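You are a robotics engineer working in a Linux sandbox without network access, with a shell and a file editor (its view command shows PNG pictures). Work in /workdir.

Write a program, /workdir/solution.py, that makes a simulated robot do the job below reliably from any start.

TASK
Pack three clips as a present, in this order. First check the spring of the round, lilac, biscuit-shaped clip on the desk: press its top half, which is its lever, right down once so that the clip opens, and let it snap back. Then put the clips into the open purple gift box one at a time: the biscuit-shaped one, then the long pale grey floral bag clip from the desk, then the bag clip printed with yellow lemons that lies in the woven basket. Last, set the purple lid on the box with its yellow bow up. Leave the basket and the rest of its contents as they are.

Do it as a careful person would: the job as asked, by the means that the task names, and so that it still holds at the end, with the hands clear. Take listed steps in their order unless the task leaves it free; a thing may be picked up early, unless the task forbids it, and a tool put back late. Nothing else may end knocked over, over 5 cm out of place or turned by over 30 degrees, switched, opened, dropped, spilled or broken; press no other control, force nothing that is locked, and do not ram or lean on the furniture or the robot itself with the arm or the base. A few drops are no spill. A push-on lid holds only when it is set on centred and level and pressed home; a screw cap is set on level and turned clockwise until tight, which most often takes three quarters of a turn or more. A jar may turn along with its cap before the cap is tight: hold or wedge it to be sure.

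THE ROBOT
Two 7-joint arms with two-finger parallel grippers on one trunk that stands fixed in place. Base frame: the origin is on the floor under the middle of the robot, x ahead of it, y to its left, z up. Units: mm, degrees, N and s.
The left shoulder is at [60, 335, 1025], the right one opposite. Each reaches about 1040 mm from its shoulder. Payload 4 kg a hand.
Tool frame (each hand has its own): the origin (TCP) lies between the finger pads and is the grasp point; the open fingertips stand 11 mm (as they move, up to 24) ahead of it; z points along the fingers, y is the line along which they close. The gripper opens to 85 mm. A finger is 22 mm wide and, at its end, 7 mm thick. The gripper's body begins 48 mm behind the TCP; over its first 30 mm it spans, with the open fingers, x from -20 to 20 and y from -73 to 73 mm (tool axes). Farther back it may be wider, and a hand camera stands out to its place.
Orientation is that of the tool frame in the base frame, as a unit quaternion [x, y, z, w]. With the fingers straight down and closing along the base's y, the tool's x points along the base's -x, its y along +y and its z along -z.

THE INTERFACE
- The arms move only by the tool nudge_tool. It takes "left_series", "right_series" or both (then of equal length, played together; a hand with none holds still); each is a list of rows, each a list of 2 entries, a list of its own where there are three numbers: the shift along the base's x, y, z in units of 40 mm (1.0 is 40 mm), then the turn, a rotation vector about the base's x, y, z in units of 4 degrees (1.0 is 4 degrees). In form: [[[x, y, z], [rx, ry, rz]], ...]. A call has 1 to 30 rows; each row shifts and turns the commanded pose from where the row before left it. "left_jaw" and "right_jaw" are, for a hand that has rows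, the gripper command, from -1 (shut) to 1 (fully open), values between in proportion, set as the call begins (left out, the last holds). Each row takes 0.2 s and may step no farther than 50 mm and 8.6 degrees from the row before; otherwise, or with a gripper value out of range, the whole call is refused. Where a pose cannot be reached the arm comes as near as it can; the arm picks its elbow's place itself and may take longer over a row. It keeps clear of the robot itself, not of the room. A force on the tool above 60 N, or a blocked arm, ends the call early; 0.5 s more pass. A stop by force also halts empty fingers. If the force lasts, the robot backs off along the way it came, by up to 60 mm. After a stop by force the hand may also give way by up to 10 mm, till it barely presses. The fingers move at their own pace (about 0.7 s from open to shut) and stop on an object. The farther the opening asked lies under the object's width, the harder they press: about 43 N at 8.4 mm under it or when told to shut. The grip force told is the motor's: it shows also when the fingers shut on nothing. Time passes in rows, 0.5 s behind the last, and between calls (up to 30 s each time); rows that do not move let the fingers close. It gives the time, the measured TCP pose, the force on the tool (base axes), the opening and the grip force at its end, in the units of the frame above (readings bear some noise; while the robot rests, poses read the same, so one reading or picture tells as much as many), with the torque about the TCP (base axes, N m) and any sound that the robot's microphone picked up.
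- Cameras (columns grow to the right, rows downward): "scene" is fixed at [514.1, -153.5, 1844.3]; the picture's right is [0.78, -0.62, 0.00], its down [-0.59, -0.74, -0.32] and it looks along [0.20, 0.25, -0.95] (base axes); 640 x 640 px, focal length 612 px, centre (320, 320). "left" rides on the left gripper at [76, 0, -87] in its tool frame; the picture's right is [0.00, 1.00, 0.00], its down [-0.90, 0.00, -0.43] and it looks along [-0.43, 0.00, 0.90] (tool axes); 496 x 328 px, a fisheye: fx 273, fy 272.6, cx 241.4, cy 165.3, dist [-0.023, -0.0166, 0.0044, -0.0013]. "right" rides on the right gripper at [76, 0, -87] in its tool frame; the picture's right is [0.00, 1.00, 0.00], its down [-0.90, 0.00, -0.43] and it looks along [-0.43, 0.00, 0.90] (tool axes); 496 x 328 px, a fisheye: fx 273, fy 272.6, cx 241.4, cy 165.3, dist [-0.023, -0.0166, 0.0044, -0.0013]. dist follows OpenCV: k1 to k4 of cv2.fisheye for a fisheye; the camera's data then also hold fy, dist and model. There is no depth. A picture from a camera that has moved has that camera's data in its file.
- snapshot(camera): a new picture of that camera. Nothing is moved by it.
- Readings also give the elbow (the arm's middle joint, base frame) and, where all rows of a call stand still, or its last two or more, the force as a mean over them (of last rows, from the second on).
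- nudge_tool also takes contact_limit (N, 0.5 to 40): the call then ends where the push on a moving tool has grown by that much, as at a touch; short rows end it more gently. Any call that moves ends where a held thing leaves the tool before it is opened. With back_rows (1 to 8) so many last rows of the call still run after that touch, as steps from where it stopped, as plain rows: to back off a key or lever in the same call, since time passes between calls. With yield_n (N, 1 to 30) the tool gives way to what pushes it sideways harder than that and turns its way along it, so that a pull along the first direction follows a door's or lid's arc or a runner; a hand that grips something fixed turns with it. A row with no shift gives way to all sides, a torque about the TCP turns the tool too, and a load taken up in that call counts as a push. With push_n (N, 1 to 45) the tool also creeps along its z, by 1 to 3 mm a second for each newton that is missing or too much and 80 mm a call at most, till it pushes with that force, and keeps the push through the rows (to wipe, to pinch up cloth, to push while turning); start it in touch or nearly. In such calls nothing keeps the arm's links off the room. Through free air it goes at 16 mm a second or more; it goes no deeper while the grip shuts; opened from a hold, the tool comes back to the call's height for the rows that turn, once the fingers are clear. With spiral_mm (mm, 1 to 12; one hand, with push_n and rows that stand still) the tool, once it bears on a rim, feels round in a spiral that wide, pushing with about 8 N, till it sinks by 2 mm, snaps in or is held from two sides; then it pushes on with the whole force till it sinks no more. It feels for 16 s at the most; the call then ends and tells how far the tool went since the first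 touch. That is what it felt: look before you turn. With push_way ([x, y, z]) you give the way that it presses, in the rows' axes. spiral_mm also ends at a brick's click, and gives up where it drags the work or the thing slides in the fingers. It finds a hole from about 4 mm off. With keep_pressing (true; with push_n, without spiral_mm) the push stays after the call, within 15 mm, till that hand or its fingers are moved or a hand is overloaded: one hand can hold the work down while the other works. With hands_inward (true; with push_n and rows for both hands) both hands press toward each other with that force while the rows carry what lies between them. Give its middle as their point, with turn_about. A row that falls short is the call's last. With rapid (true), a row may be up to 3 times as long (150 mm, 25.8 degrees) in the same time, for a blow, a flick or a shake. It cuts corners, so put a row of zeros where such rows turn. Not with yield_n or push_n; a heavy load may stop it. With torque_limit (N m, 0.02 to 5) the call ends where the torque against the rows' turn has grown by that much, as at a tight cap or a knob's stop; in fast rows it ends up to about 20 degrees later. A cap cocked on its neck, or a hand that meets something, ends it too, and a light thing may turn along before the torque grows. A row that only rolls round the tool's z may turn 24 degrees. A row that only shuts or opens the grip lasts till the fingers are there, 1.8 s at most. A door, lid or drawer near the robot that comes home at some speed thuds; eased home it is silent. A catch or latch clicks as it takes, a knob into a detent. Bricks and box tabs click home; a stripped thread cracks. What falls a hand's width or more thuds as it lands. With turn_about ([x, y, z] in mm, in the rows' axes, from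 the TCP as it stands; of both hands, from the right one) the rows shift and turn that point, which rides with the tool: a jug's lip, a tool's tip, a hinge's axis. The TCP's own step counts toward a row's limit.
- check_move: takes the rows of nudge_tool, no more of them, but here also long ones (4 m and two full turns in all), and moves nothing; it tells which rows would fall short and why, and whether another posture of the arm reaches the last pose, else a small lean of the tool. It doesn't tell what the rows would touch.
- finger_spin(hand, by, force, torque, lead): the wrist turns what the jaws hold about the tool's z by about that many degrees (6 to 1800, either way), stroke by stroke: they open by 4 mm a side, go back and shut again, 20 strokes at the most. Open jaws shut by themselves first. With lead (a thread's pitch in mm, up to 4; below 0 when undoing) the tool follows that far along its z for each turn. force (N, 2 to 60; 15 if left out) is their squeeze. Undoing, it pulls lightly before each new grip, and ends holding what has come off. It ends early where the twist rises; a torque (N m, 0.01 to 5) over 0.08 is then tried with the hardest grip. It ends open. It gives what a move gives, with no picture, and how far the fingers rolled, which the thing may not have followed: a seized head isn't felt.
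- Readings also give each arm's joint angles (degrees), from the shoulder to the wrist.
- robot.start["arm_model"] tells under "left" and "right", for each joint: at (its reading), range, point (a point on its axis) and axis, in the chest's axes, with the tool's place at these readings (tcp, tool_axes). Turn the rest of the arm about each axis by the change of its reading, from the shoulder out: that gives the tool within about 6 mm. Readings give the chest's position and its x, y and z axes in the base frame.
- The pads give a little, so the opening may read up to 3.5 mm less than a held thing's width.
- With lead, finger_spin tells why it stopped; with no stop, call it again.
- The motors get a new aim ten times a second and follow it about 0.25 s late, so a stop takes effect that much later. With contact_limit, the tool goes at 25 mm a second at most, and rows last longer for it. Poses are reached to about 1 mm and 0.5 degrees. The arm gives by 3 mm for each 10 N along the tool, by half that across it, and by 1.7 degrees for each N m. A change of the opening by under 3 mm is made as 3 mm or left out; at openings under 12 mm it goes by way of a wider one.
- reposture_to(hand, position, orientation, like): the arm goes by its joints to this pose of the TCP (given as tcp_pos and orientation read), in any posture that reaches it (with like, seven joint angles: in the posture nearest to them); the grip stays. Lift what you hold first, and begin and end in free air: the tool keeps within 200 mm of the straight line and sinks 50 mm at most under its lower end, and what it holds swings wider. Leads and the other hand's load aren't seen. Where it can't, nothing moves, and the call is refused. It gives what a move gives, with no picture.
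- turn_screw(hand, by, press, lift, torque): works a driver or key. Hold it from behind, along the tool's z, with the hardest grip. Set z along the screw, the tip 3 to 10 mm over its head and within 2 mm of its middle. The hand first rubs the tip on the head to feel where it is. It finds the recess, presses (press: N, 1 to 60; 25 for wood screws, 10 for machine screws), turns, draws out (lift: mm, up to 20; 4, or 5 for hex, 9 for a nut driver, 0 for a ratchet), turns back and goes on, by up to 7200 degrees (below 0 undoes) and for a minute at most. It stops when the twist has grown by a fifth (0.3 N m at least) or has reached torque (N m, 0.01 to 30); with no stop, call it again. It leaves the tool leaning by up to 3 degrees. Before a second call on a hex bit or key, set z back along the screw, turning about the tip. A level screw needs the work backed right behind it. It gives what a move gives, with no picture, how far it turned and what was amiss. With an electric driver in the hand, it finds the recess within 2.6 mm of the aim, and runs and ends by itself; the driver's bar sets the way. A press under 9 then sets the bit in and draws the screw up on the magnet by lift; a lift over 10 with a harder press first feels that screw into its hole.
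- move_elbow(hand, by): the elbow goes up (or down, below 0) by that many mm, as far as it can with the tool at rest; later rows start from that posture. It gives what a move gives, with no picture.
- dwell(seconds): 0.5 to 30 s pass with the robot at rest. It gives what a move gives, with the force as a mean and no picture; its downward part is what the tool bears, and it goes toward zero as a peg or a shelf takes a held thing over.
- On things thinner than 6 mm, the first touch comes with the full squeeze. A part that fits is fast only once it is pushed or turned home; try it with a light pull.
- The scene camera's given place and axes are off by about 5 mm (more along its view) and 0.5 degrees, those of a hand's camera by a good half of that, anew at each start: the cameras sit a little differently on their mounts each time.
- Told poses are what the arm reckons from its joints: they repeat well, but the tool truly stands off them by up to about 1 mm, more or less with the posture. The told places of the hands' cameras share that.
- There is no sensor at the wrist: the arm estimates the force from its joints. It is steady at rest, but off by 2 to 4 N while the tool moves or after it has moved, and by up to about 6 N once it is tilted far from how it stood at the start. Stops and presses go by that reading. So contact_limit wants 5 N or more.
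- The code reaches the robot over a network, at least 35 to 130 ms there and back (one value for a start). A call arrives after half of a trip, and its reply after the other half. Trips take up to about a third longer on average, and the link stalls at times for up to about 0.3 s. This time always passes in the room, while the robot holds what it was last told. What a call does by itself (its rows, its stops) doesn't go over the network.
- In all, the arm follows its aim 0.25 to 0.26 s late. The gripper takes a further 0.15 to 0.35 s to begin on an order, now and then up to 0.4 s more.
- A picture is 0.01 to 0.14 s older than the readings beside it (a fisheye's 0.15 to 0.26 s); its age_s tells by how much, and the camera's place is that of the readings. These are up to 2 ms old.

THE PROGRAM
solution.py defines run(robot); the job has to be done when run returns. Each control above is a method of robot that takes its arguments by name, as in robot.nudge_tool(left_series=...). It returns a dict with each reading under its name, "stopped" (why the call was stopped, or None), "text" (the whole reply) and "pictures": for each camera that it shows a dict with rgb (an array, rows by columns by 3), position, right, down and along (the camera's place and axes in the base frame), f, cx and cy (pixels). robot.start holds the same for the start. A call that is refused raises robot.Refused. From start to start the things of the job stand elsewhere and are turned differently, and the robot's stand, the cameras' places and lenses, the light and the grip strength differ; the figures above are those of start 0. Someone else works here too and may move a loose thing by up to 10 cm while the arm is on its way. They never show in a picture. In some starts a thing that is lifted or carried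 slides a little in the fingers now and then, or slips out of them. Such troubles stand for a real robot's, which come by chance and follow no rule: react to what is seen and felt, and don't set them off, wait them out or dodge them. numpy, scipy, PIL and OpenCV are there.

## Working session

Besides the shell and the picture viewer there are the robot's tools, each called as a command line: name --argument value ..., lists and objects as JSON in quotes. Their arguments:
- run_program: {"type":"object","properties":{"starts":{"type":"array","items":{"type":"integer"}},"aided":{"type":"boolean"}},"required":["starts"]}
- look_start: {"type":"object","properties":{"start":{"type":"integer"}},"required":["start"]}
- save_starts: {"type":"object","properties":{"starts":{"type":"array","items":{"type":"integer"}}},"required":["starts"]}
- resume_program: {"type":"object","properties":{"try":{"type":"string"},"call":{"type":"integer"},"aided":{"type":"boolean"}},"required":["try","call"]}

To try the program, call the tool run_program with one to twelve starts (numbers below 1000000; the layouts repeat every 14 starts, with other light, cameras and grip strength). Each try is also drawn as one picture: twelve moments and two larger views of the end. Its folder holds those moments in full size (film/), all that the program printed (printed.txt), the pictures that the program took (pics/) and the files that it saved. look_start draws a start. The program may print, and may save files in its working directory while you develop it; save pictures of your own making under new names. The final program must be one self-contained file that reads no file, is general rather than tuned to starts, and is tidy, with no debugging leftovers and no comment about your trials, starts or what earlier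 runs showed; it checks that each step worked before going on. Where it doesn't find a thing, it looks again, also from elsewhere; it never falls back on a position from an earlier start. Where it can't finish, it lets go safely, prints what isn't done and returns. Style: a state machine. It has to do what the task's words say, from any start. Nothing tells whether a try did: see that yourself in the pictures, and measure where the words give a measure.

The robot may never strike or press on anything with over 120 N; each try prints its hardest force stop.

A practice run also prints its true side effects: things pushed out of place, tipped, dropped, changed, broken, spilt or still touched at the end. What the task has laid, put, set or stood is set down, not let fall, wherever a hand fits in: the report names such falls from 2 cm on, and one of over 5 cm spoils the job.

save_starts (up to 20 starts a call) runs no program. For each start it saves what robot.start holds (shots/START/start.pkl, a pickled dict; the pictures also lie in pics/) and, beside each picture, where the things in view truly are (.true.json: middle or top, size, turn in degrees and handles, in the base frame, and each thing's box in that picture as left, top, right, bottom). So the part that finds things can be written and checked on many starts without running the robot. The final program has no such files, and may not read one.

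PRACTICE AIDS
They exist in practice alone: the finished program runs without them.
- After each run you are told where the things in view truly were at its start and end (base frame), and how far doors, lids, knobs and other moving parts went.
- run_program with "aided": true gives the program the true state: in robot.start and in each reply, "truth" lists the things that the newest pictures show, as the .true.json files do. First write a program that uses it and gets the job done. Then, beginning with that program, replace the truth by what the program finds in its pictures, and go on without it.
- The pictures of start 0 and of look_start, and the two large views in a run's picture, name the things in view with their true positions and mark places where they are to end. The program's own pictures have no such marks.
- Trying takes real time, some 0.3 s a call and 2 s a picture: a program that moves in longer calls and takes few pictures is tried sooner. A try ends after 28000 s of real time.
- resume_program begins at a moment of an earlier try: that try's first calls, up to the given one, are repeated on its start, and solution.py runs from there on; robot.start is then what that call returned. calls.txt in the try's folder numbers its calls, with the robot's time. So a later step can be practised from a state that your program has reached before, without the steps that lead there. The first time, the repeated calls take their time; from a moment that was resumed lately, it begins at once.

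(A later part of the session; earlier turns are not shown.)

```bash
cd /workdir && ls -la . src runs && wc -l src/*.py aid_job.py && cat src/a_head.py src/b_geom.py
```

```text
.:
total 128
drwxr-xr-x  8 agent agent  4096 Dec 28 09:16 .
drwxr-xr-x 22 root  root   4096 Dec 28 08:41 ..
-rw-r--r--  1 agent agent  8197 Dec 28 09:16 aid_job.py
-rw-r--r--  1 agent agent  1779 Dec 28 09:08 cam.py
-rw-r--r--  1 agent agent  4453 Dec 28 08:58 devlib.py
-rw-r--r--  1 agent agent  1328 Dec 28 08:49 e1.py
-rw-r--r--  1 agent agent  1495 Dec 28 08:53 e2.py
-rw-r--r--  1 agent agent  1492 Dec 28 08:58 e3.py
-rw-r--r--  1 agent agent   797 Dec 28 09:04 e4.py
-rwxr-xr-x  1 agent agent    43 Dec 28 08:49 mk.sh
-rw-r--r--  1 agent agent   886 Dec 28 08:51 mont.py
drwxr-xr-x  2 agent agent  4096 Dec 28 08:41 pics
drwxr-xr-x  7 agent agent  4096 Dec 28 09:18 runs
drwxr-xr-x 22 agent agent  4096 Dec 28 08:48 shots
-rw-r--r--  1 agent agent   593 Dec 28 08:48 show_truth.py
-rw-r--r--  1 agent agent 34207 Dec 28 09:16 solution.py
drwxr-xr-x  2 agent agent  4096 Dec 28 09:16 src
drwxr-xr-x  3 agent agent  4096 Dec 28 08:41 start0
-rw-r--r--  1 agent agent  1832 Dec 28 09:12 t_plan.py
drwxr-xr-x  2 agent agent  4096 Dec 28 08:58 tmp
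-rw-r--r--  1 agent agent  1127 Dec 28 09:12 truthlib.py

runs:
total 28
drwxr-xr-x 7 agent agent 4096 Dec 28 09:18 .
drwxr-xr-x 8 agent agent 4096 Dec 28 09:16 ..
drwxr-xr-x 4 agent agent 4096 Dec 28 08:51 002_start0
drwxr-xr-x 4 agent agent 4096 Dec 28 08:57 003_start0
drwxr-xr-x 4 agent agent 4096 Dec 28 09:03 004_start0
drwxr-xr-x 4 agent agent 4096 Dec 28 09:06 005_start0
drwxr-xr-x 4 agent agent 4096 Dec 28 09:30 006_start0

src:
total 44
drwxr-xr-x 2 agent agent 4096 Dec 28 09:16 .
drwxr-xr-x 8 agent agent 4096 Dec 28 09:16 ..
-rw-r--r-- 1 agent agent 1905 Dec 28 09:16 a_head.py
-rw-r--r-- 1 agent agent 8264 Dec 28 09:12 b_geom.py
-rw-r--r-- 1 agent agent 9948 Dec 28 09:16 c_plan.py
-rw-r--r-- 1 agent agent 5893 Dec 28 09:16 d_arms.py
   42 src/a_head.py
  207 src/b_geom.py
  194 src/c_plan.py
  131 src/d_arms.py
  119 aid_job.py
  693 total
"""Pack three clips as a present.

A state machine presses the biscuit clip's lever once, lays the three clips in the gift box and
sets the lid on. The scene camera finds things roughly; the hand cameras, calibrated on the way,
measure them before every grasp, in the hand, and after every step.

Units are mm, degrees and N; places are in the base frame unless a name says otherwise.
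"""
import itertools
import math
from dataclasses import dataclass, replace

import cv2
import numpy as np
from scipy.spatial.transform import Rotation

# The room and the things of the job.
DESK_Z = 760.0
DESK_AREA = ((380.0, 1080.0), (-720.0, 620.0))
TRAVEL_Z, CLEAR_Z = DESK_Z + 155, DESK_Z + 115
BOX_HALF, BOX_INNER, BOX_HEIGHT, BOX_FLOOR = 65.0, 63.0, 96.5, 2.5
LID_HALF, LID_HEIGHT, BOW_TOP, KNOT_WIDTH, RIBBON_HALF = 69.0, 30.0, 52.0, 17.0, 9.0
BISCUIT_RADIUS, BISCUIT_PIVOT, LEVER_TILT = 20.5, 7.0, 8.0
BASKET_RADIUS, BASKET_RIM, BASKET_FLOOR = 208.0, 72.0, 9.0
# Half of a bag clip's outline, as (along, across) from the jaw end to the ring end.
CLIP_SIDE = np.array([(-37.5, 0), (-37.2, 7), (-36, 11.5), (-33, 13.3), (-27, 13.5), (-18, 13),
                      (-9, 12.7), (-1, 13.6), (7, 15.5), (14, 16.8), (21, 17), (27, 15.4),
                      (32, 12), (35.7, 7), (37.5, 0)])
BISCUIT, GREY, LEMON = 'biscuit clip', 'grey floral clip', 'lemon clip'
BOX, LID, BASKET = 'gift box', 'lid', 'basket'
CLIPS = (BISCUIT, GREY, LEMON)

# The robot.
HANDS = ('left', 'right')
SHOULDER = {'left': np.array([60.0, 335, 1025]), 'right': np.array([60.0, -335, 1025])}
UPPER_ARM, FOREARM, HAND_LENGTH, WRIST_REACH = 420.8, 314.4, 309.5, 728.0
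FULL_GAP, FINGER_THICK, FINGER_HALF = 85.0, 7.5, 11.0
CAMERA_AT = np.array([76.0, 0.0, -87.0])
CAMERA_AXES = np.array([[0, -0.9026, -0.4305], [1, 0, 0], [0, -0.4305, 0.9026]])
ROW_MM, ROW_DEGREES, ROWS_PER_CALL, TOUCH = 45.0, 8.0, 30, 8.0
UP = np.array([0.0, 0.0, 1.0])


# ---------------------------------------------------------------- geometry

def turn(vector):
    """Rotation matrices of rotation vectors given in degrees."""
    vector = np.asarray(vector, float)
    matrices = Rotation.from_rotvec(vector.reshape(-1, 3), degrees=True).as_matrix()
    return matrices.reshape(vector.shape + (3,))


def turn_z(angle):
    return turn(np.multiply.outer(angle, UP))


def rotation_vector(matrix):
    return Rotation.from_matrix(matrix).as_rotvec(degrees=True)


def wrap(angle, period=360.0):
    return (angle + period / 2) % period - period / 2


def bearing(vector):
    return np.degrees(np.arctan2(vector[..., 1], vector[..., 0]))


def direction(angle):
    angle = np.radians(angle)
    return np.stack([np.cos(angle), np.sin(angle), 0 * angle], -1)


def grid(*axes):
    """Every combination of the axes' values, as one flat array for each axis."""
    return [a.ravel() for a in np.meshgrid(*[np.asarray(a, float) for a in axes], indexing='ij')]


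@dataclass(frozen=True, eq=False)
class Pose:
    """A frame: its origin and its axes, as columns. Both may be stacks."""
    at: np.ndarray
    axes: np.ndarray

    @staticmethod
    def flat(x, y, z, yaw):
        return Pose(np.array([x, y, z], float), turn_z(float(yaw)))

    @property
    def yaw(self):
        return float(bearing(self.axes[:, 0]))

    @property
    def tilt(self):
        return math.degrees(math.acos(min(1.0, self.axes[2, 2])))

    def __matmul__(self, other):
        return Pose(self.at + (self.axes @ other.at[..., None])[..., 0], self.axes @ other.axes)

    def __getitem__(self, index):
        return Pose(self.at[index], self.axes[index])

    def inverse(self):
        back = np.swapaxes(self.axes, -1, -2)
        return Pose(-(back @ self.at[..., None])[..., 0], back)

    def apply(self, points):
        return np.asarray(points, float) @ np.swapaxes(self.axes, -1, -2) + self.at[..., None, :]

    def local(self, points):
        return (np.asarray(points, float) - self.at) @ self.axes

    def shifted(self, by):
        return Pose(self.at + by, self.axes)

    def at_height(self, z):
        return self.shifted(UP * (z - self.at[2]))

    def nudged(self, step):
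        """Moved by step[:3] and turned by step[3:], both along its own axes."""
        return self @ Pose(np.asarray(step[:3], float), turn(step[3:]))

    def distance(self, other):
        return float(np.linalg.norm((self.at - other.at)[:2]))


def tool_axes(heading, pitch=0.0, roll=0.0):
    """Fingers down with the camera on the side of `heading`; pitch swings the tips that way."""
    heading, pitch, roll = np.broadcast_arrays(heading, pitch, roll)
    return (turn_z(heading) @ turn(np.multiply.outer(roll, [1, 0, 0]))
            @ turn(np.multiply.outer(pitch, [0, -1, 0])) @ np.diag([1.0, -1.0, -1.0]))


def split_lean(axes):
    """A tool orientation as its heading and the rotation vector that leans it off the vertical."""
    axis = np.cross(-UP, axes[..., 2])
    size = np.linalg.norm(axis, axis=-1, keepdims=True)
    lean = axis / (size + 1e-12) * np.degrees(np.arctan2(size, -axes[..., 2, 2:]))
    return bearing((turn(-lean) @ axes)[..., 0]), lean


def wrist_offset(hand, tool):
    return tool.at - HAND_LENGTH * tool.axes[..., 2] - SHOULDER[hand]


def in_reach(hand, tool):
    """Whether the arm, elbow up, takes these poses clear of its limits and of a straight wrist."""
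    wrist = wrist_offset(hand, tool)
    span = np.linalg.norm(wrist, axis=-1, keepdims=True)
    out = wrist / span
    up = UP - out[..., 2:] * out
    up /= np.linalg.norm(up, axis=-1, keepdims=True)
    along = (UPPER_ARM ** 2 + span ** 2 - FOREARM ** 2) / (2 * span)
    elbow = along * out + np.sqrt(np.maximum(UPPER_ARM ** 2 - along ** 2, 0)) * up
    forearm = ((wrist - elbow)[..., None, :] @ tool.axes)[..., 0, :] / FOREARM
    bend = np.degrees(np.arccos(np.clip(forearm[..., 2], -1, 1)))
    outward = (tool.axes[..., 2] * np.cross(np.cross(UP, out), wrist - elbow)).sum(-1) > 0
    swing = wrap(split_lean(tool.axes)[0] - bearing(wrist))
    return ((span[..., 0] <= WRIST_REACH) & (span[..., 0] > 330) & outward & (bend > 24)
            & (bend < 108) & (np.abs(bearing(forearm)) < 150) & (np.abs(swing) < 150))


def lean_into_reach(hand, tool):
    """The same pose, leaned outward as far as the arm's length demands."""
    axis = np.cross(direction(bearing(tool.at - SHOULDER[hand])), UP)
    leaned = Pose(tool.at, turn(np.outer(np.arange(0, 60, 0.25), axis)) @ tool.axes)
    span = np.linalg.norm(wrist_offset(hand, leaned), axis=-1)
    return Pose(tool.at, leaned.axes[np.argmin(np.maximum(span, WRIST_REACH + 0.5))])


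def fingertip(gap):
    """How far the fingertips stand ahead of the TCP at an opening."""
    return math.sqrt(57.5 ** 2 - (37 - (FULL_GAP - gap) / 2) ** 2) - 33


def gripper_hull(gap):
    """Points on the outside of the hand, in the tool frame; the first eight are the tips."""
    half, tip = gap / 2, fingertip(gap)
    outer = half + FINGER_THICK
    knuckle = np.array([14, half + 30, tip - 46])
    crank = np.array([14, 63 + gap * 0.1, -66 - gap * 0.3])
    quarter = [(FINGER_HALF, half, tip), (FINGER_HALF, outer, tip), (FINGER_HALF, outer, tip - 16),
               (FINGER_HALF, outer + 3, tip - 32), (14, half + 23, tip - 39),
               (20, half + 13, tip - 42), *np.linspace(knuckle, crank, 6), (20, 40, -60),
               (20, 40, -85)]
    points = [(a * x, b * y, z) for x, y, z in quarter for a in (1, -1) for b in (1, -1)]
    for side in (1, -1):
        points += [(x, 17 * side, z) for x, z in ((-55, -85), (-55, -103), (-55, -121))]
        points += [(x, 14 * side, z) for x, z in ((66, -94), (88, -84), (101, -107))]
        points += [(x, 46 * side, -141) for x in (45, 83)]
    for z, radius in ((-105, 39), (-130, 40), (-160, 42), (-200, 44)):
        points += list(radius * direction(np.arange(0, 360, 45.0)) + z * UP)
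    return np.array(points, float)


def clip_half_width(along):
    return np.interp(along, CLIP_SIDE[:, 0], CLIP_SIDE[:, 1], left=-99, right=-99)


def clip_top(name, along):
    """Height of a lying clip's back; the lever rises toward the clip's +x."""
    return 11.5 + 0.14 * along if name == BISCUIT else 13.0 + 0.2 * along


def clip_underside(name):
    if name == BISCUIT:
        return np.vstack([BISCUIT_RADIUS * direction(np.arange(0, 360, 30.0)), np.zeros(3)])
    side = CLIP_SIDE[[2, 5, 7, 9, 11, 13]]
    flat = np.vstack([side, side * [1, -1], side[[0, 1, 2, 5]] * [1, 0]])
    return np.c_[flat, np.zeros(len(flat))]


def height_over(name, pose, points, margin):
    """Height of a lying clip's back under the points, or -inf where they pass beside it."""
    local = pose.local(points)
    if name == BISCUIT:
        over = np.hypot(local[..., 0], local[..., 1]) < BISCUIT_RADIUS + margin
    else:
        along = local[..., 0] * 37 / (37.5 + margin)
        over = np.abs(local[..., 1]) < clip_half_width(along) + margin
    return np.where(over, pose.at[2] + clip_top(name, local[..., 0]), -np.inf)


def above_and_beside(beside, above):
    """Distance to an upright obstacle from the distances to its side and to its top."""
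    return np.where((beside > 0) & (above > 0), np.hypot(beside, above), np.maximum(beside, above))


def clearance(points, name, pose):
    """Distance from the points to a thing that stands on the desk; below 0 inside it."""
    local = pose.local(points)
    x, y, z = local[..., 0], local[..., 1], local[..., 2]
    if name == BASKET:
        wall = np.abs(np.hypot(x, y) - (BASKET_RADIUS - 13)) - 13
        return above_and_beside(wall, z - BASKET_RIM)
    if name == BISCUIT:
        return above_and_beside(np.hypot(x, y) - BISCUIT_RADIUS, z - 15)
    half_x, half_y, top = {BOX: (BOX_HALF, BOX_HALF, BOX_HEIGHT),
                           LID: (LID_HALF, LID_HALF, BOW_TOP)}.get(name, (37.5, 17, 21))
    return above_and_beside(above_and_beside(np.abs(x) - half_x, np.abs(y) - half_y), z - top)


def least_clearance(points, things):
    """For each set of points, the least distance to any of the things."""
    room = np.full(points.shape[:-2], 99.0)
    for name, pose in things.items():
        room = np.minimum(room, clearance(points, name, pose).min(-1))
    return room
```

```bash
cd /workdir && cat src/c_plan.py src/d_arms.py
```

```text
# ---------------------------------------------------------------- planning

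# A pitched hand reaches toward the box's corners, which leaves room for the next clip.
BEST_PITCH = {BISCUIT: 30, GREY: 22, LEMON: 15, LID: 0}


@dataclass
class Grasp:
    hand: str
    tool: Pose      # where the fingers close
    width: float    # of the thing between the pads
    gap: float      # opening on the way down
    held: Pose      # the thing in the tool frame, once the pads have squared it up
    cost: float


@dataclass
class Placement:
    tool: Pose
    cost: float


def rest_on(tips, axes, floor):
    """TCP heights at which the lowest of the tips is at the floor's height."""
    return floor - (tips @ np.swapaxes(axes, -1, -2))[..., 2].min(-1)


def grasp_styles(name):
    """Ways to take a thing: (place along it, hand's heading to it, twist, width, gap, cost)."""
    if name == LID:
        return [(0, heading, 0, KNOT_WIDTH, 44, 0) for heading in (0, 180)]
    if name == BISCUIT:
        return [(0, heading + off, 0, 40, 54, abs(off) * 0.06)
                for heading in (0, 180) for off in range(-60, 61, 15)]
    spots = [(19, twist, 34, 0) for twist in (-22, -11, 0, 11, 22)]
    spots += [(along, twist, width, cost) for twist in (-11, 0, 11)
              for along, width, cost in ((6, 33, 1), (-10, 28, 3), (-24, 27, 7))]
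    across = [(along, heading, twist, width, width + 10 + abs(twist) * 0.15, cost + abs(twist) * 0.2)
              for along, twist, width, cost in spots for heading in (0, 180)]
    return across + [(0, heading, 0, 75, FULL_GAP, 30) for heading in (90, -90)]


def plan_grasps(name, pose, others, hands=HANDS):
    """Reachable grasps of a thing that keep the hand off the others, the best first."""
    pitch, roll = grid(np.arange(-30, 41, 5), np.arange(-24, 25, 2))
    floor = pose.at[2] + (LID_HEIGHT + 2.5 if name == LID else 1.8)
    grasps = []
    for along, heading, twist, width, gap, style_cost in grasp_styles(name):
        axes = tool_axes(pose.yaw + heading + twist, pitch, roll)
        tips = gripper_hull(width)[:8]
        height = rest_on(tips, axes, floor)
        bite = fingertip(width) - (9 if name == LID else 4)
        at = pose.apply([along, 0, 0])[0] - bite * axes[..., 2]
        at[:, 2] = height
        tool = Pose(at, axes)
        higher_tip = tool.apply(tips)[:, :4, 2].reshape(-1, 2, 2).min(1).max(1) - pose.at[2]
        top = BOW_TOP - 4 if name == LID else clip_top(name, -30 if width > 70 else along)
        overlap = top - higher_tip
        room = least_clearance(tool.apply(gripper_hull(gap + 1)), others)
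        cost = (style_cost + np.abs(roll) * 0.8 + np.abs(pitch - BEST_PITCH[name]) * 0.1
                + np.maximum(7 - overlap, 0) * 2 + np.maximum(14 - room, 0) ** 2 * 0.15)
        for hand in hands:
            usable = in_reach(hand, tool) & (room > 3) & (overlap > 2.5)
            for value in np.unique(pitch[usable]):
                best = np.argmin(np.where(usable & (pitch == value), cost, np.inf))
                held = tool[best].inverse() @ pose
                squared = Pose(np.zeros(3), tool_axes(pose.yaw + heading, value)).inverse()
                held = Pose(held.at, squared.axes @ pose.axes)
                pad = tool[best].inverse().apply(pose.apply([along, 0, 4]))[0] * [1, 0, 1]
                held = Pose(pad - held.axes @ [along, 0, 4], held.axes)
                grasps.append(Grasp(hand, tool[best], width, gap, held, float(cost[best])))
    return sorted(grasps, key=lambda grasp: grasp.cost)


def levelled(held):
    """Tool axes at which a held thing lies level with its x along the base's."""
    return held.axes.T


def plan_stowing(name, hand, held, width, box, packed):
    """The pose inside the box from which a clip drops least and lies most to one side."""
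    hull = gripper_hull(min(width + 7, FULL_GAP))
    tips = gripper_hull(width)[:8]
    underside = held.apply(clip_underside(name))
    square = -split_lean(levelled(held))[0] + box.yaw + 45
    quarter, off, tip, cant = grid([0, 90, 180, 270], [-8, 0, 8], [-14, -7, 0, 7, 14], [-8, 0, 8])
    heading = direction(box.yaw + 45 + quarter + off)
    sideways = np.cross(UP, heading)
    axes = (turn(cant[:, None] * heading - tip[:, None] * sideways)
            @ turn_z(square + quarter + off) @ levelled(held))
    forward, aside = grid(np.arange(-12, 13, 4), np.arange(-9, 10, 3))
    floor, rim = box.at[2] + BOX_FLOOR, box.at[2] + BOX_HEIGHT
    best = None
    for index, orientation in enumerate(axes):
        low = np.vstack([underside, tips, hull[:8]]) @ orientation.T
        height = floor + 1.5 - low[:, 2].min()
        at_rim = orientation[:, 2] * (rim - height) / orientation[2, 2]
        at = box.at - at_rim + np.outer(forward, heading[index]) + np.outer(aside, sideways[index])
        at[:, 2] = height
        points = at[:, None] + low
        under = np.full(points.shape[:2], floor)
        for other, pose in packed.items():
            under = np.maximum(under, height_over(other, pose, points, 3.0) + 1)
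        at[:, 2] += (under + 1.5 - points[..., 2]).max(1)
        tool = Pose(at, np.broadcast_to(orientation, (len(at), 3, 3)))
        local = box.local(tool.apply(np.vstack([hull, underside])))
        inside = BOX_INNER - np.abs(local[..., :2]).max(-1)
        room = above_and_beside(inside, local[..., 2] - BOX_HEIGHT).min(1)
        middle = (tool @ held).at
        stacked = (under[:, :len(underside)] > floor).mean(1)
        central = np.maximum(1 - np.linalg.norm(local[:, len(hull):, :2], axis=-1) / 60, 0)
        in_the_way = central @ clip_top(name, clip_underside(name)[:, 0]) / len(underside)
        cost = ((middle[:, 2] - floor) * 0.6 + np.maximum(middle[:, 2] - floor - 14, 0) * 2
                + stacked * 20 + np.maximum(9 - room, 0) ** 2 * 0.5
                + in_the_way * (2.5 if len(packed) < 2 else 0))
        cost[~in_reach(hand, tool) | (room < 3)] = np.inf
        choice = np.argmin(cost)
        if cost[choice] < (best.cost if best else np.inf):
            best = Placement(tool[choice], float(cost[choice]))
    return best


def plan_capping(hand, held, box):
    """The tool pose that seats a held lid on the box."""
    seated = box.at + UP * (BOX_HEIGHT + 2 - LID_HEIGHT)
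    best = None
    for quarter in (0, 90, 180, 270):
        tool = Pose(seated, turn_z(box.yaw + quarter)) @ held.inverse()
        if in_reach(hand, tool) and in_reach(hand, tool.shifted(UP * (LID_HEIGHT + 8))):
            heading, lean = split_lean(tool.axes)
            swing = abs(wrap(heading - bearing(tool.at - SHOULDER[hand])))
            cost = swing * 0.02 + np.linalg.norm(lean) * 0.3
            if best is None or cost < best.cost:
                best = Placement(tool, float(cost))
    return best


def plan_transfer(name, pose, others, box, packed):
    """The grasp that serves both picking a thing up and putting it in or on the box."""
    grasps = plan_grasps(name, pose, others)
    best, best_cost, tried = None, np.inf, set()
    for grasp in grasps:
        kind = (grasp.hand, *np.round(grasp.held.axes[2] * 8))
        if name != LID and (kind in tried or len(tried) >= 14):
            continue
        tried.add(kind)
        if name == LID:
            placement = plan_capping(grasp.hand, grasp.held, box)
        else:
            placement = plan_stowing(name, grasp.hand, grasp.held, grasp.width, box, packed)
        if placement and grasp.cost + placement.cost < best_cost:
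            best, best_cost = grasp, grasp.cost + placement.cost
    return best or (grasps[0] if grasps else None)


def plan_press(pose, others):
    """Hand and tool pose at which shut fingertips lie on the biscuit's lever when it is down."""
    heading, off, pitch, roll = grid([90, -90, 0, 180], [-20, 0, 20], np.arange(-20, 21, 4),
                                     np.arange(-20, 21, 4))
    axes = tool_axes(pose.yaw + heading + off, pitch, roll)
    tips = gripper_hull(0)[:8]
    reach_in = np.abs((tips - fingertip(0) * UP) @ np.swapaxes(axes, 1, 2) @ pose.axes[:, 0]).max(1)
    at = pose.at + np.outer(10.5 + reach_in, pose.axes[:, 0]) - fingertip(0) * axes[..., 2]
    at[:, 2] = pose.at[2] + 9.5 + fingertip(0) * -axes[:, 2, 2]
    tool = Pose(at, axes)
    room = least_clearance(tool.apply(gripper_hull(0)), others)
    outward_lean = np.degrees(axes[..., 2] @ pose.axes[:, 0])
    cost = (np.hypot(pitch, roll) * 0.5 + np.maximum(outward_lean, 0) * 0.3 + np.abs(off) * 0.1
            + (heading % 180 == 0) * 3 + np.maximum(16 - room, 0) ** 2 * 0.15)
    costs = np.array([np.where(in_reach(hand, tool) & (room > 3), cost, np.inf) for hand in HANDS])
    hand, best = np.unravel_index(np.argmin(costs), costs.shape)
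    return (HANDS[hand], tool[best]) if np.isfinite(costs.min()) else None


def plan_view(hand, now, eye, target, gap=FULL_GAP):
    """A tool pose, clear above all things, that puts the camera near `eye` facing `target`."""
    heading, pitch, roll, rise = grid(np.arange(0, 360, 15), np.arange(-30, 46, 7.5),
                                      np.arange(-30, 31, 10), [0, 25, 50])
    axes = tool_axes(heading, pitch, roll)
    eyes = eye + np.outer(rise, UP)
    tool = Pose(eyes - axes @ CAMERA_AT, axes)
    sight = ((target - eyes)[:, None] @ axes @ CAMERA_AXES)[:, 0]
    across = np.degrees(np.arctan2(sight[:, 0], sight[:, 2]))
    down = np.degrees(np.arctan2(sight[:, 1], sight[:, 2]))
    lowest = tool.at[:, 2] + (axes[:, 2] @ gripper_hull(gap).T).min(1)
    radial = bearing(tool.at - SHOULDER[hand])
    swing = wrap(heading - radial) - wrap(split_lean(now.axes)[0] - radial)
    cost = np.abs(across) * 0.6 + np.abs(down + 8) + rise * 0.4 + np.abs(swing) * 0.06
    usable = (in_reach(hand, tool) & (lowest > CLEAR_Z) & (np.abs(across) < 30)
              & (down > -24) & (down < 12))
    best = np.argmin(np.where(usable, cost, np.inf))
    return Placement(tool[best], float(cost[best])) if usable[best] else None


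# ---------------------------------------------------------------- motion

class Setback(Exception):
    """A step did not go as planned, and may be tried again."""


class Arms:
    """Moves the two hands along paths that stay in reach, and keeps their latest readings."""

    def __init__(self, robot):
        self.robot = robot
        self.reading = robot.start

    def pose(self, hand):
        axes = Rotation.from_quat(self.reading[hand + '_orientation']).as_matrix()
        return Pose(np.array(self.reading[hand + '_tcp_pos'], float), axes)

    def gap(self, hand):
        return float(self.reading[hand + '_finger_gap'])

    def squeeze(self, hand):
        return float(self.reading[hand + '_grasp_force'])

    def upward_force(self, hand):
        return float(self.reading[hand + '_contact_force'][2])

    def path(self, hand, goals):
        """Poses a row apart through the goals; the wrist never turns through its limit."""
        start = self.pose(hand)
        joint = self.reading[hand + '_joint angles'][6] * (-1 if hand == 'left' else 1)

        def coordinates(pose, near):
            heading, lean = split_lean(pose.axes)
            radial = bearing(pose.at - SHOULDER[hand])
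            return np.r_[pose.at, lean, radial + near + wrap(heading - radial - near)]

        poses, here = [start], coordinates(start, joint)
        for goal in goals:
            there = coordinates(goal, 0)
            count = math.ceil(max(np.linalg.norm((there - here)[:3]) / ROW_MM,
                                  np.linalg.norm((there - here)[3:]) / ROW_DEGREES, 1))
            for point in np.linspace(here, there, count + 1)[1:]:
                axes = turn(point[3:6]) @ tool_axes(point[6])
                poses.append(lean_into_reach(hand, Pose(point[:3], axes)))
            here = there
        return poses

    @staticmethod
    def rows(poses):
        rows = []
        for before, after in zip(poses, poses[1:]):
            shift, swing = after.at - before.at, rotation_vector(after.axes @ before.axes.T)
            count = math.ceil(max(np.linalg.norm(shift) / 49, np.linalg.norm(swing) / 8.5, 1))
            rows += [[(shift / count / 40).tolist(), (swing / count / 4).tolist()]] * count
        return rows

    def send(self, series, gaps=None, rest=1, **options):
        """Plays rows for one or both hands; gives the reason if the robot ended them early."""
        still = [[0.0] * 3, [0.0] * 3]
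        length = max(map(len, series.values())) + rest
        series = {hand: rows + [still] * (length - len(rows)) for hand, rows in series.items()}
        for hand, gap in (gaps or {}).items():
            options[hand + '_jaw'] = float(np.clip(2 * gap / FULL_GAP - 1, -1, 1))
        for first in range(0, length, ROWS_PER_CALL):
            part = {hand + '_series': rows[first:first + ROWS_PER_CALL]
                    for hand, rows in series.items()}
            self.reading = self.robot.nudge_tool(**part, **options)
            if self.reading['stopped']:
                return str(self.reading['stopped'])
        return None

    def move(self, hand, *goals, gap=None):
        """Goes through free air."""
        poses = self.path(hand, goals)
        stop = self.send({hand: self.rows(poses)}, None if gap is None else {hand: gap})
        if stop:
            raise Setback(f'the {hand} hand was stopped: {stop}')
        if np.linalg.norm(self.pose(hand).at - poses[-1].at) > 3:
            self.send({hand: self.rows([self.pose(hand), poses[-1]])})
        if np.linalg.norm(self.pose(hand).at - poses[-1].at) > 8:
            raise Setback(f'the {hand} hand fell short')

    def waypoints(self, hand, goal, height):
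        """Straight up, across above all things, and straight down to the goal."""
        start = self.pose(hand)
        points = [start.at_height(height)] if start.at[2] < height - 3 else []
        if goal.at[2] < height - 3:
            points.append(goal.at_height(height))
        return points + [goal]

    def travel(self, hand, goal, gap=None, height=TRAVEL_Z):
        self.move(hand, *self.waypoints(hand, goal, height), gap=gap)

    def rise(self, hand, height=TRAVEL_Z):
        if self.pose(hand).at[2] < height - 3:
            self.move(hand, self.pose(hand).at_height(height))

    def feel_to(self, hand, goal, limit=TOUCH):
        """Goes slowly until the goal or a touch; gives the height that is left."""
        stop = self.send({hand: self.rows(self.path(hand, [goal]))}, contact_limit=limit)
        left = float(self.pose(hand).at[2] - goal.at[2])
        return left, stop

    def shift(self, hand, by, rest=1, **options):
        """Moves the aim by a vector, also while the hand bears on something."""
        start = self.pose(hand)
        return self.send({hand: self.rows([start, start.shifted(by)])}, rest=rest, **options)

    def settle(self, hand, goal, tolerance=0.8, tries=4):
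        """Trims the pose in free air until it is read at the goal."""
        for _ in range(tries):
            now = self.pose(hand)
            off = np.linalg.norm(rotation_vector(goal.axes @ now.axes.T))
            if np.linalg.norm(now.at - goal.at) < tolerance and off < tolerance * 0.6:
                return
            self.send({hand: self.rows([now, goal])})

    def set_gap(self, hand, gap):
        self.send({hand: []}, {hand: gap}, rest=6)

    def park(self, *hands):
        """Takes empty hands out of each other's way and out of the scene camera's view."""
        series = {}
        for hand in hands:
            place = Pose(SHOULDER[hand] * [0, 1.25, 0] + [400, 0, 1030], tool_axes(0.0))
            if np.linalg.norm(self.pose(hand).at - place.at) > 20:
                series[hand] = self.rows(self.path(hand, self.waypoints(hand, place, TRAVEL_Z)))
        if series and self.send(series):
            raise Setback('a hand was stopped on the way back')
```

```bash
cd /workdir && cat aid_job.py && cat cam.py mont.py truthlib.py
```

```text
import pickle
NAMES={'biscuit shaped clip':BISCUIT,'gift box':BOX,'grey floral bag clip':GREY,'lemon print bag clip':LEMON,'box lid':LID}
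class Spy:
    def __init__(s,robot):
        s.r=robot; s.start=robot.start; s.Refused=robot.Refused; s.T={}; s.n=0; s.last=robot.start; s.tag=''; s.note(robot.start)
    def note(s,rep):
        s.fresh=set()
        for t in rep.get('truth') or []: s.T[t['name']]=t; s.fresh.add(t['name'])
        return rep
    def nudge_tool(s,**kw):
        rep=s.note(s.r.nudge_tool(**kw)); s.last=rep
        for h in HANDS:
            if h+'_series' in kw:
                extra=[x for x in rep['text'].split('\n') if not x.startswith(('left_','right_','chest','clock')) and 'joints allow' not in x]
                hd,l=split_lean(Rotation.from_quat(rep[h+'_orientation']).as_matrix())
                print(f"    {rep['clock']} {h[0]} n{len(kw[h+'_series'])} {rep[h+'_tcp_pos']} h{hd:.0f} l{np.linalg.norm(l):.0f} F{rep[h+'_contact_force']} g{rep[h+'_finger_gap']}/{rep[h+'_grasp_force']} q{np.round(rep[h+'_joint angles']).astype(int).tolist()[3:]}",'CL' if 'contact_limit' in kw else '',extra or '')
        return rep
    def snapshot(s,camera):
        rep=s.note(s.r.snapshot(camera=camera)); pic=dict(rep['pictures'][camera]); s.n+=1
        pic.update(truth=dict(s.T),fresh=set(s.fresh),camera=camera,tag=s.tag,read={k:v for k,v in s.last.items() if k not in('pictures','truth','text','arm_model')})
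        pickle.dump(pic,open(f'p{s.n:02d}_{s.tag}.pkl','wb'))
        return rep
    def true(s,name):
        if name==BISCUIT:
            t=s.T['biscuit clip lever']; a=t['axis']
            return Pose.flat(t['pivot'][0],t['pivot'][1],t['pivot'][2]-7,np.degrees(np.arctan2(-a[0],a[1])))
        t=s.T[[k for k,v in NAMES.items() if v==name][0]]
        return Pose.flat(t['centre'][0],t['centre'][1],t['foot_top_z'][0],t['yaw']+(0 if name in(BOX,LID) else 90))

def run(robot):
    np.set_printoptions(precision=1,suppress=True)
    R=Spy(robot); A=Arms(R)
    def shoot(cam,tag): R.tag=tag; R.snapshot(camera=cam)
    def other(h): return HANDS[h=='left']
    def look(h,target,height,tag,az=0,off=0):
        v=plan_view(h,A.pose(h),target+UP*height+off*direction(az),target)
        if not v: print('no view',tag); return False
        A.park(other(h)); A.travel(h,v.tool,gap=FULL_GAP); shoot(h,tag); return True
    def rel(h,n,tag):
        k=[k for k,v in NAMES.items() if v==n][0]; t=R.T[k]
        print('  in hand',tag,n,A.pose(h).local(t['centre']),'yaw',round(wrap(R.true(n).yaw-split_lean(A.pose(h).axes)[0]),1),'tilt',t['tilt'],'z',t['foot_top_z'],k in R.fresh)
    A.park(*HANDS); shoot('scene','scene')
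    hb='left' if R.true(BISCUIT).at[1]>20 else 'right'
    box=R.true(BOX)
    for az in (90,-90): look('right',box.at+UP*BOX_HEIGHT,190,'box',az,25)
    b=R.true(BISCUIT)
    look(hb,b.at,250,'biscuit')
    b=R.true(BISCUIT); rad=bearing(b.at-SHOULDER[hb])
    for az in (-125,-45,45,125): look(hb,b.at+UP*10,175,'biscuitside',rad+az,140)
    b=R.true(BISCUIT); things={BOX:R.true(BOX),LID:R.true(LID)}
    h,tool=plan_press(b,things); print('PRESS',h,tool.at,'tail',b.yaw)
    A.park(other(h)); A.travel(h,tool.at_height(TRAVEL_Z),gap=0); shoot(h,'presshover')
    A.feel_to(h,tool.shifted(UP*14)); A.settle(h,tool.shifted(UP*14)); shoot(h,'pressready')
    A.shift(h,-UP*16,rest=2); 
    for k in range(5):
        z=A.pose(h).at[2]; print('  z over end',round(z-tool.at[2],1),R.T['biscuit clip lever']['now'])
        A.shift(h,-UP*3,rest=2)
        if z-A.pose(h).at[2]<0.7: break
    shoot(h,'pressed'); print('  z over end',round(A.pose(h).at[2]-tool.at[2],1),R.T['biscuit clip lever']['now'])
    A.shift(h,UP*40); shoot(h,'released'); A.rise(h)
    packed={}
    for n in CLIPS+(LID,):
        hl={BISCUIT:h,GREY:'right',LEMON:'left',LID:'right'}[n]; tag=n.split()[0]
        for attempt in range(3):
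            try:
                if n!=BISCUIT: A.park(other(hl))
                if n==LID:
                    for az in (90,-90): look(hl,R.true(BOX).at+UP*BOX_HEIGHT,190,'box',az,25)
                shoot('scene','scene')
                if n==LEMON:
                    look(hl,(R.true(n).at if 'lemon print bag clip' in R.T else np.array([830,283,769]))+[20,-35,0],300,'basket')
                look(hl,R.true(n).at,240 if n!=LID else 270,tag)
                for again in range(2):
                    pose=R.true(n); box=R.true(BOX); things={BOX:box,LID:R.true(LID)}; things.pop(n,None)
                    if n==LEMON and pose.at[2]>765:
                        if attempt==0 and again==0: basket=Pose.flat(pose.at[0]+125,pose.at[1]-48,760,0)
                        things[BASKET]=basket
                    g=plan_transfer(n,pose,things,box,packed); h=g.hand
                    hd,l=split_lean(g.tool.axes); print('PICK',n,h,g.tool.at,'rel',round(wrap(hd-pose.yaw)),'lean',turn_z(-hd)@l,'gap',g.gap,'cost',round(g.cost,1))
                    A.park(other(h)); A.travel(h,g.tool.at_height(TRAVEL_Z),gap=g.gap); shoot(h,tag+'hover')
                    if R.true(n).distance(pose)<3: break
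                left,stop=A.feel_to(h,g.tool.shifted(UP*30))
                if stop: raise Setback(stop)
                shoot(h,tag+'near'); A.settle(h,g.tool.shifted(UP*30))
                left,stop=A.feel_to(h,g.tool); print('  left',round(left,1))
                if left>4: raise Setback(stop)
                shoot(h,tag+'down')
                A.set_gap(h,g.width-8); rel(h,n,'shut')
                if A.squeeze(h)<5: raise Setback('empty')
                A.move(h,g.tool.shifted(UP*25)); A.rise(h,TRAVEL_Z+(20 if n==LID else 0)); shoot(h,tag+'held'); rel(h,n,'lifted')
                k=[k for k,v in NAMES.items() if v==n][0]
                centre=np.array([0,0,{BISCUIT:4,LID:26}.get(n,5.5)])
                print('  planned',g.held.apply(centre)[0],'yaw',round(wrap((A.pose(h)@g.held).yaw-split_lean(A.pose(h).axes)[0]),1),'tilt',round((A.pose(h)@g.held).tilt,1))
                if n==LID:
                    box=R.true(BOX); p=plan_capping(h,g.held,box)
                    side=p.tool.axes[:,1]*np.sign(p.tool.axes[:,1]@(A.pose(h).at-box.at))
                    A.travel(h,p.tool.shifted(side*150).at_height(TRAVEL_Z+50),height=TRAVEL_Z+30); shoot(h,'boxside'); rel(h,n,'side')
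                    t=R.T[k]; cur=A.pose(h); ax=(cur@g.held).axes; ax=turn_z(wrap(t['yaw']-bearing(ax[:,0])))@ax
                    held=cur.inverse()@Pose(np.array(t['centre'])-ax@centre,ax)
                    p=plan_capping(h,held,R.true(BOX))
                    A.move(h,p.tool.at_height(TRAVEL_Z+50)); A.move(h,p.tool.shifted(UP*36)); A.settle(h,p.tool.shifted(UP*36),0.5); shoot(h,'lidover'); rel(h,n,'over')
                    print('  lid',R.T[k]['centre'],R.T[k]['yaw'],'box',R.T['gift box']['centre'],R.T['gift box']['yaw'])
                    left,stop=A.feel_to(h,p.tool.shifted(-UP*6),10); print('  left',round(left-6,1)); shoot(h,'lidon'); rel(h,n,'on')
                    A.set_gap(h,40); A.shift(h,UP*45); look(h,R.true(LID).at+UP*30,200,'capped')
                    break
                box=R.true(BOX); p=plan_stowing(n,h,g.held,g.width,box,packed)
                A.travel(h,p.tool.at_height(TRAVEL_Z+10)); shoot(h,tag+'overbox'); rel(h,n,'overbox')
                if R.true(BOX).distance(box)>3:
                    box=R.true(BOX); p=plan_stowing(n,h,g.held,g.width,box,packed); A.travel(h,p.tool.at_height(TRAVEL_Z+10)); shoot(h,tag+'overbox')
                c=p.tool@g.held; print('STOW',p.tool.at,'clip',c.at,round(c.yaw),'tilt',round(c.tilt),'cost',round(p.cost,1))
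                left,stop=A.feel_to(h,p.tool); print('  left',round(left,1)); shoot(h,tag+'inbox'); rel(h,n,'inbox')
                A.set_gap(h,min(85,A.gap(h)+9)); rel(h,n,'let go')
                A.move(h,A.pose(h).shifted(UP*25)); A.rise(h)
                look(h,R.true(BOX).at+UP*50,230,tag+'packed'); packed[n]=R.true(n); print('  packed',packed[n].at,packed[n].yaw,R.T[k]['tilt'],'box',R.true(BOX).at)
                break
            except Setback as e:
                print('SETBACK',e); shoot(h,'setback'); A.set_gap(h,min(85,A.gap(h)+9)); A.rise(h); A.park(*HANDS)
    A.park(*HANDS); shoot('scene','end')
import numpy as np,cv2
def project(pic,P):
    P=np.asarray(P,float)-pic['position']
    x=P@np.asarray(pic['right']);y=P@np.asarray(pic['down']);z=P@np.asarray(pic['along'])
    if pic.get('model')=='fisheye':
        r=np.hypot(x,y)+1e-9; th=np.arctan2(r,z); k=pic['dist']; t2=th*th
        d=th*(1+t2*(k[0]+t2*(k[1]+t2*(k[2]+t2*k[3]))))/r
        return np.stack([pic['cx']+pic['f']*x*d,pic['cy']+pic['fy']*y*d],-1)
    return np.stack([pic['cx']+pic['f']*x/z,pic['cy']+pic['f']*y/z],-1)
def ortho(pic,c,half,res,z=None):
    n=int(round(2*half/res)); a=(np.arange(n)-(n-1)/2)*res
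    X,Y=np.meshgrid(c[0]+a,c[1]-a)
    uv=project(pic,np.stack([X,Y,np.full_like(X,c[2] if z is None else z)],-1)).astype(np.float32)
    return cv2.remap(pic['rgb'],uv[...,0],uv[...,1],cv2.INTER_CUBIC)
def plane(pic,o,ex,ey,xr,yr,res,grid=0,gain=True):
    a=np.arange(xr[0],xr[1],res); b=np.arange(yr[1],yr[0],-res); A,B=np.meshgrid(a,b)
    uv=project(pic,np.asarray(o,float)+A[...,None]*np.asarray(ex,float)+B[...,None]*np.asarray(ey,float)).astype(np.float32)
    i=cv2.remap(pic['rgb'],uv[...,0],uv[...,1],cv2.INTER_CUBIC)[:,:,::-1].astype(float)
    if gain: i=i*255/max(np.percentile(i,99.5),1)
    i=np.clip(i,0,255).astype(np.uint8).copy()
    if grid:
        for g in np.arange(np.ceil(xr[0]/grid)*grid,xr[1],grid):
            x=int((g-xr[0])/res); cv2.putText(i,str(int(g)),(x-8,10),0,.3,(0,255,0))
            for h in np.arange(np.ceil(yr[0]/grid)*grid,yr[1],grid): cv2.circle(i,(x,int((yr[1]-h)/res)),1,(0,0,255),-1)
        for h in np.arange(np.ceil(yr[0]/grid)*grid,yr[1],grid): cv2.putText(i,str(int(h)),(0,int((yr[1]-h)/res)+3),0,.3,(0,255,255))
    return i
def axes(deg):
    a=np.radians(deg); return np.array([np.cos(a),np.sin(a),0]),np.array([-np.sin(a),np.cos(a),0])
import sys,pickle,numpy as np,cv2,glob,os
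def load(p):
    if p.endswith('.pkl'): return pickle.load(open(p,'rb'))['rgb'][:,:,::-1].copy()
    return cv2.imread(p)
def mont(ims,cols):
    h=max(i.shape[0] for i in ims); w=max(i.shape[1] for i in ims)
    ims=[cv2.copyMakeBorder(i if i.ndim==3 else cv2.cvtColor(i,cv2.COLOR_GRAY2BGR),0,h-i.shape[0],0,w-i.shape[1],0) for i in ims]
    while len(ims)%cols: ims.append(np.zeros((h,w,3),np.uint8))
    return np.vstack([np.hstack(ims[i:i+cols]) for i in range(0,len(ims),cols)])
if __name__=='__main__':
    out,cols,sc=sys.argv[1],int(sys.argv[2]),float(sys.argv[3])
    ims=[]
    for p in sys.argv[4:]:
        i=load(p); i=cv2.resize(i,None,fx=sc,fy=sc,interpolation=cv2.INTER_CUBIC if sc>1 else cv2.INTER_AREA)
        cv2.putText(i,os.path.basename(p)[:-4],(3,14),0,.5,(0,255,0),1); ims.append(i)
    cv2.imwrite(out,mont(ims,cols))
import json,pickle,glob,numpy as np
NAMES={'biscuit shaped clip':'biscuit clip','gift box':'gift box','grey floral bag clip':'grey floral clip','lemon print bag clip':'lemon clip','box lid':'lid'}
def start_truth(s):
    T={}
    for k in [s]+[x for x in range(s%14,200,14)]:
        for f in glob.glob(f'shots/{k}/pics/*.true.json'):
            for t in json.load(open(f))['things']: T.setdefault(t['name'],t)
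    return T
def poses(S,T):
    P={}
    for n,t in T.items():
        if n in NAMES:
            off={'gift box':0,'box lid':0}.get(n,90)
            P[NAMES[n]]=S.Pose.flat(t['centre'][0],t['centre'][1],t['foot_top_z'][0],t['yaw']+off)
    t=T.get('biscuit clip lever')
    if t and 'biscuit clip' not in P:
        a=t['axis']; P['biscuit clip']=S.Pose.flat(t['centre'][0],t['centre'][1],t['pivot'][2]-7,np.degrees(np.arctan2(-a[0],a[1])))
    return P
def load_src(parts='abcdefgh'):
    import types,sys
    m=types.ModuleType('S'); sys.modules['S']=m
    for f in sorted(glob.glob('/workdir/src/*.py')):
        if f.split('/')[-1][0] in parts: exec(compile(open(f).read(),f,'exec'),m.__dict__)
    return m
```

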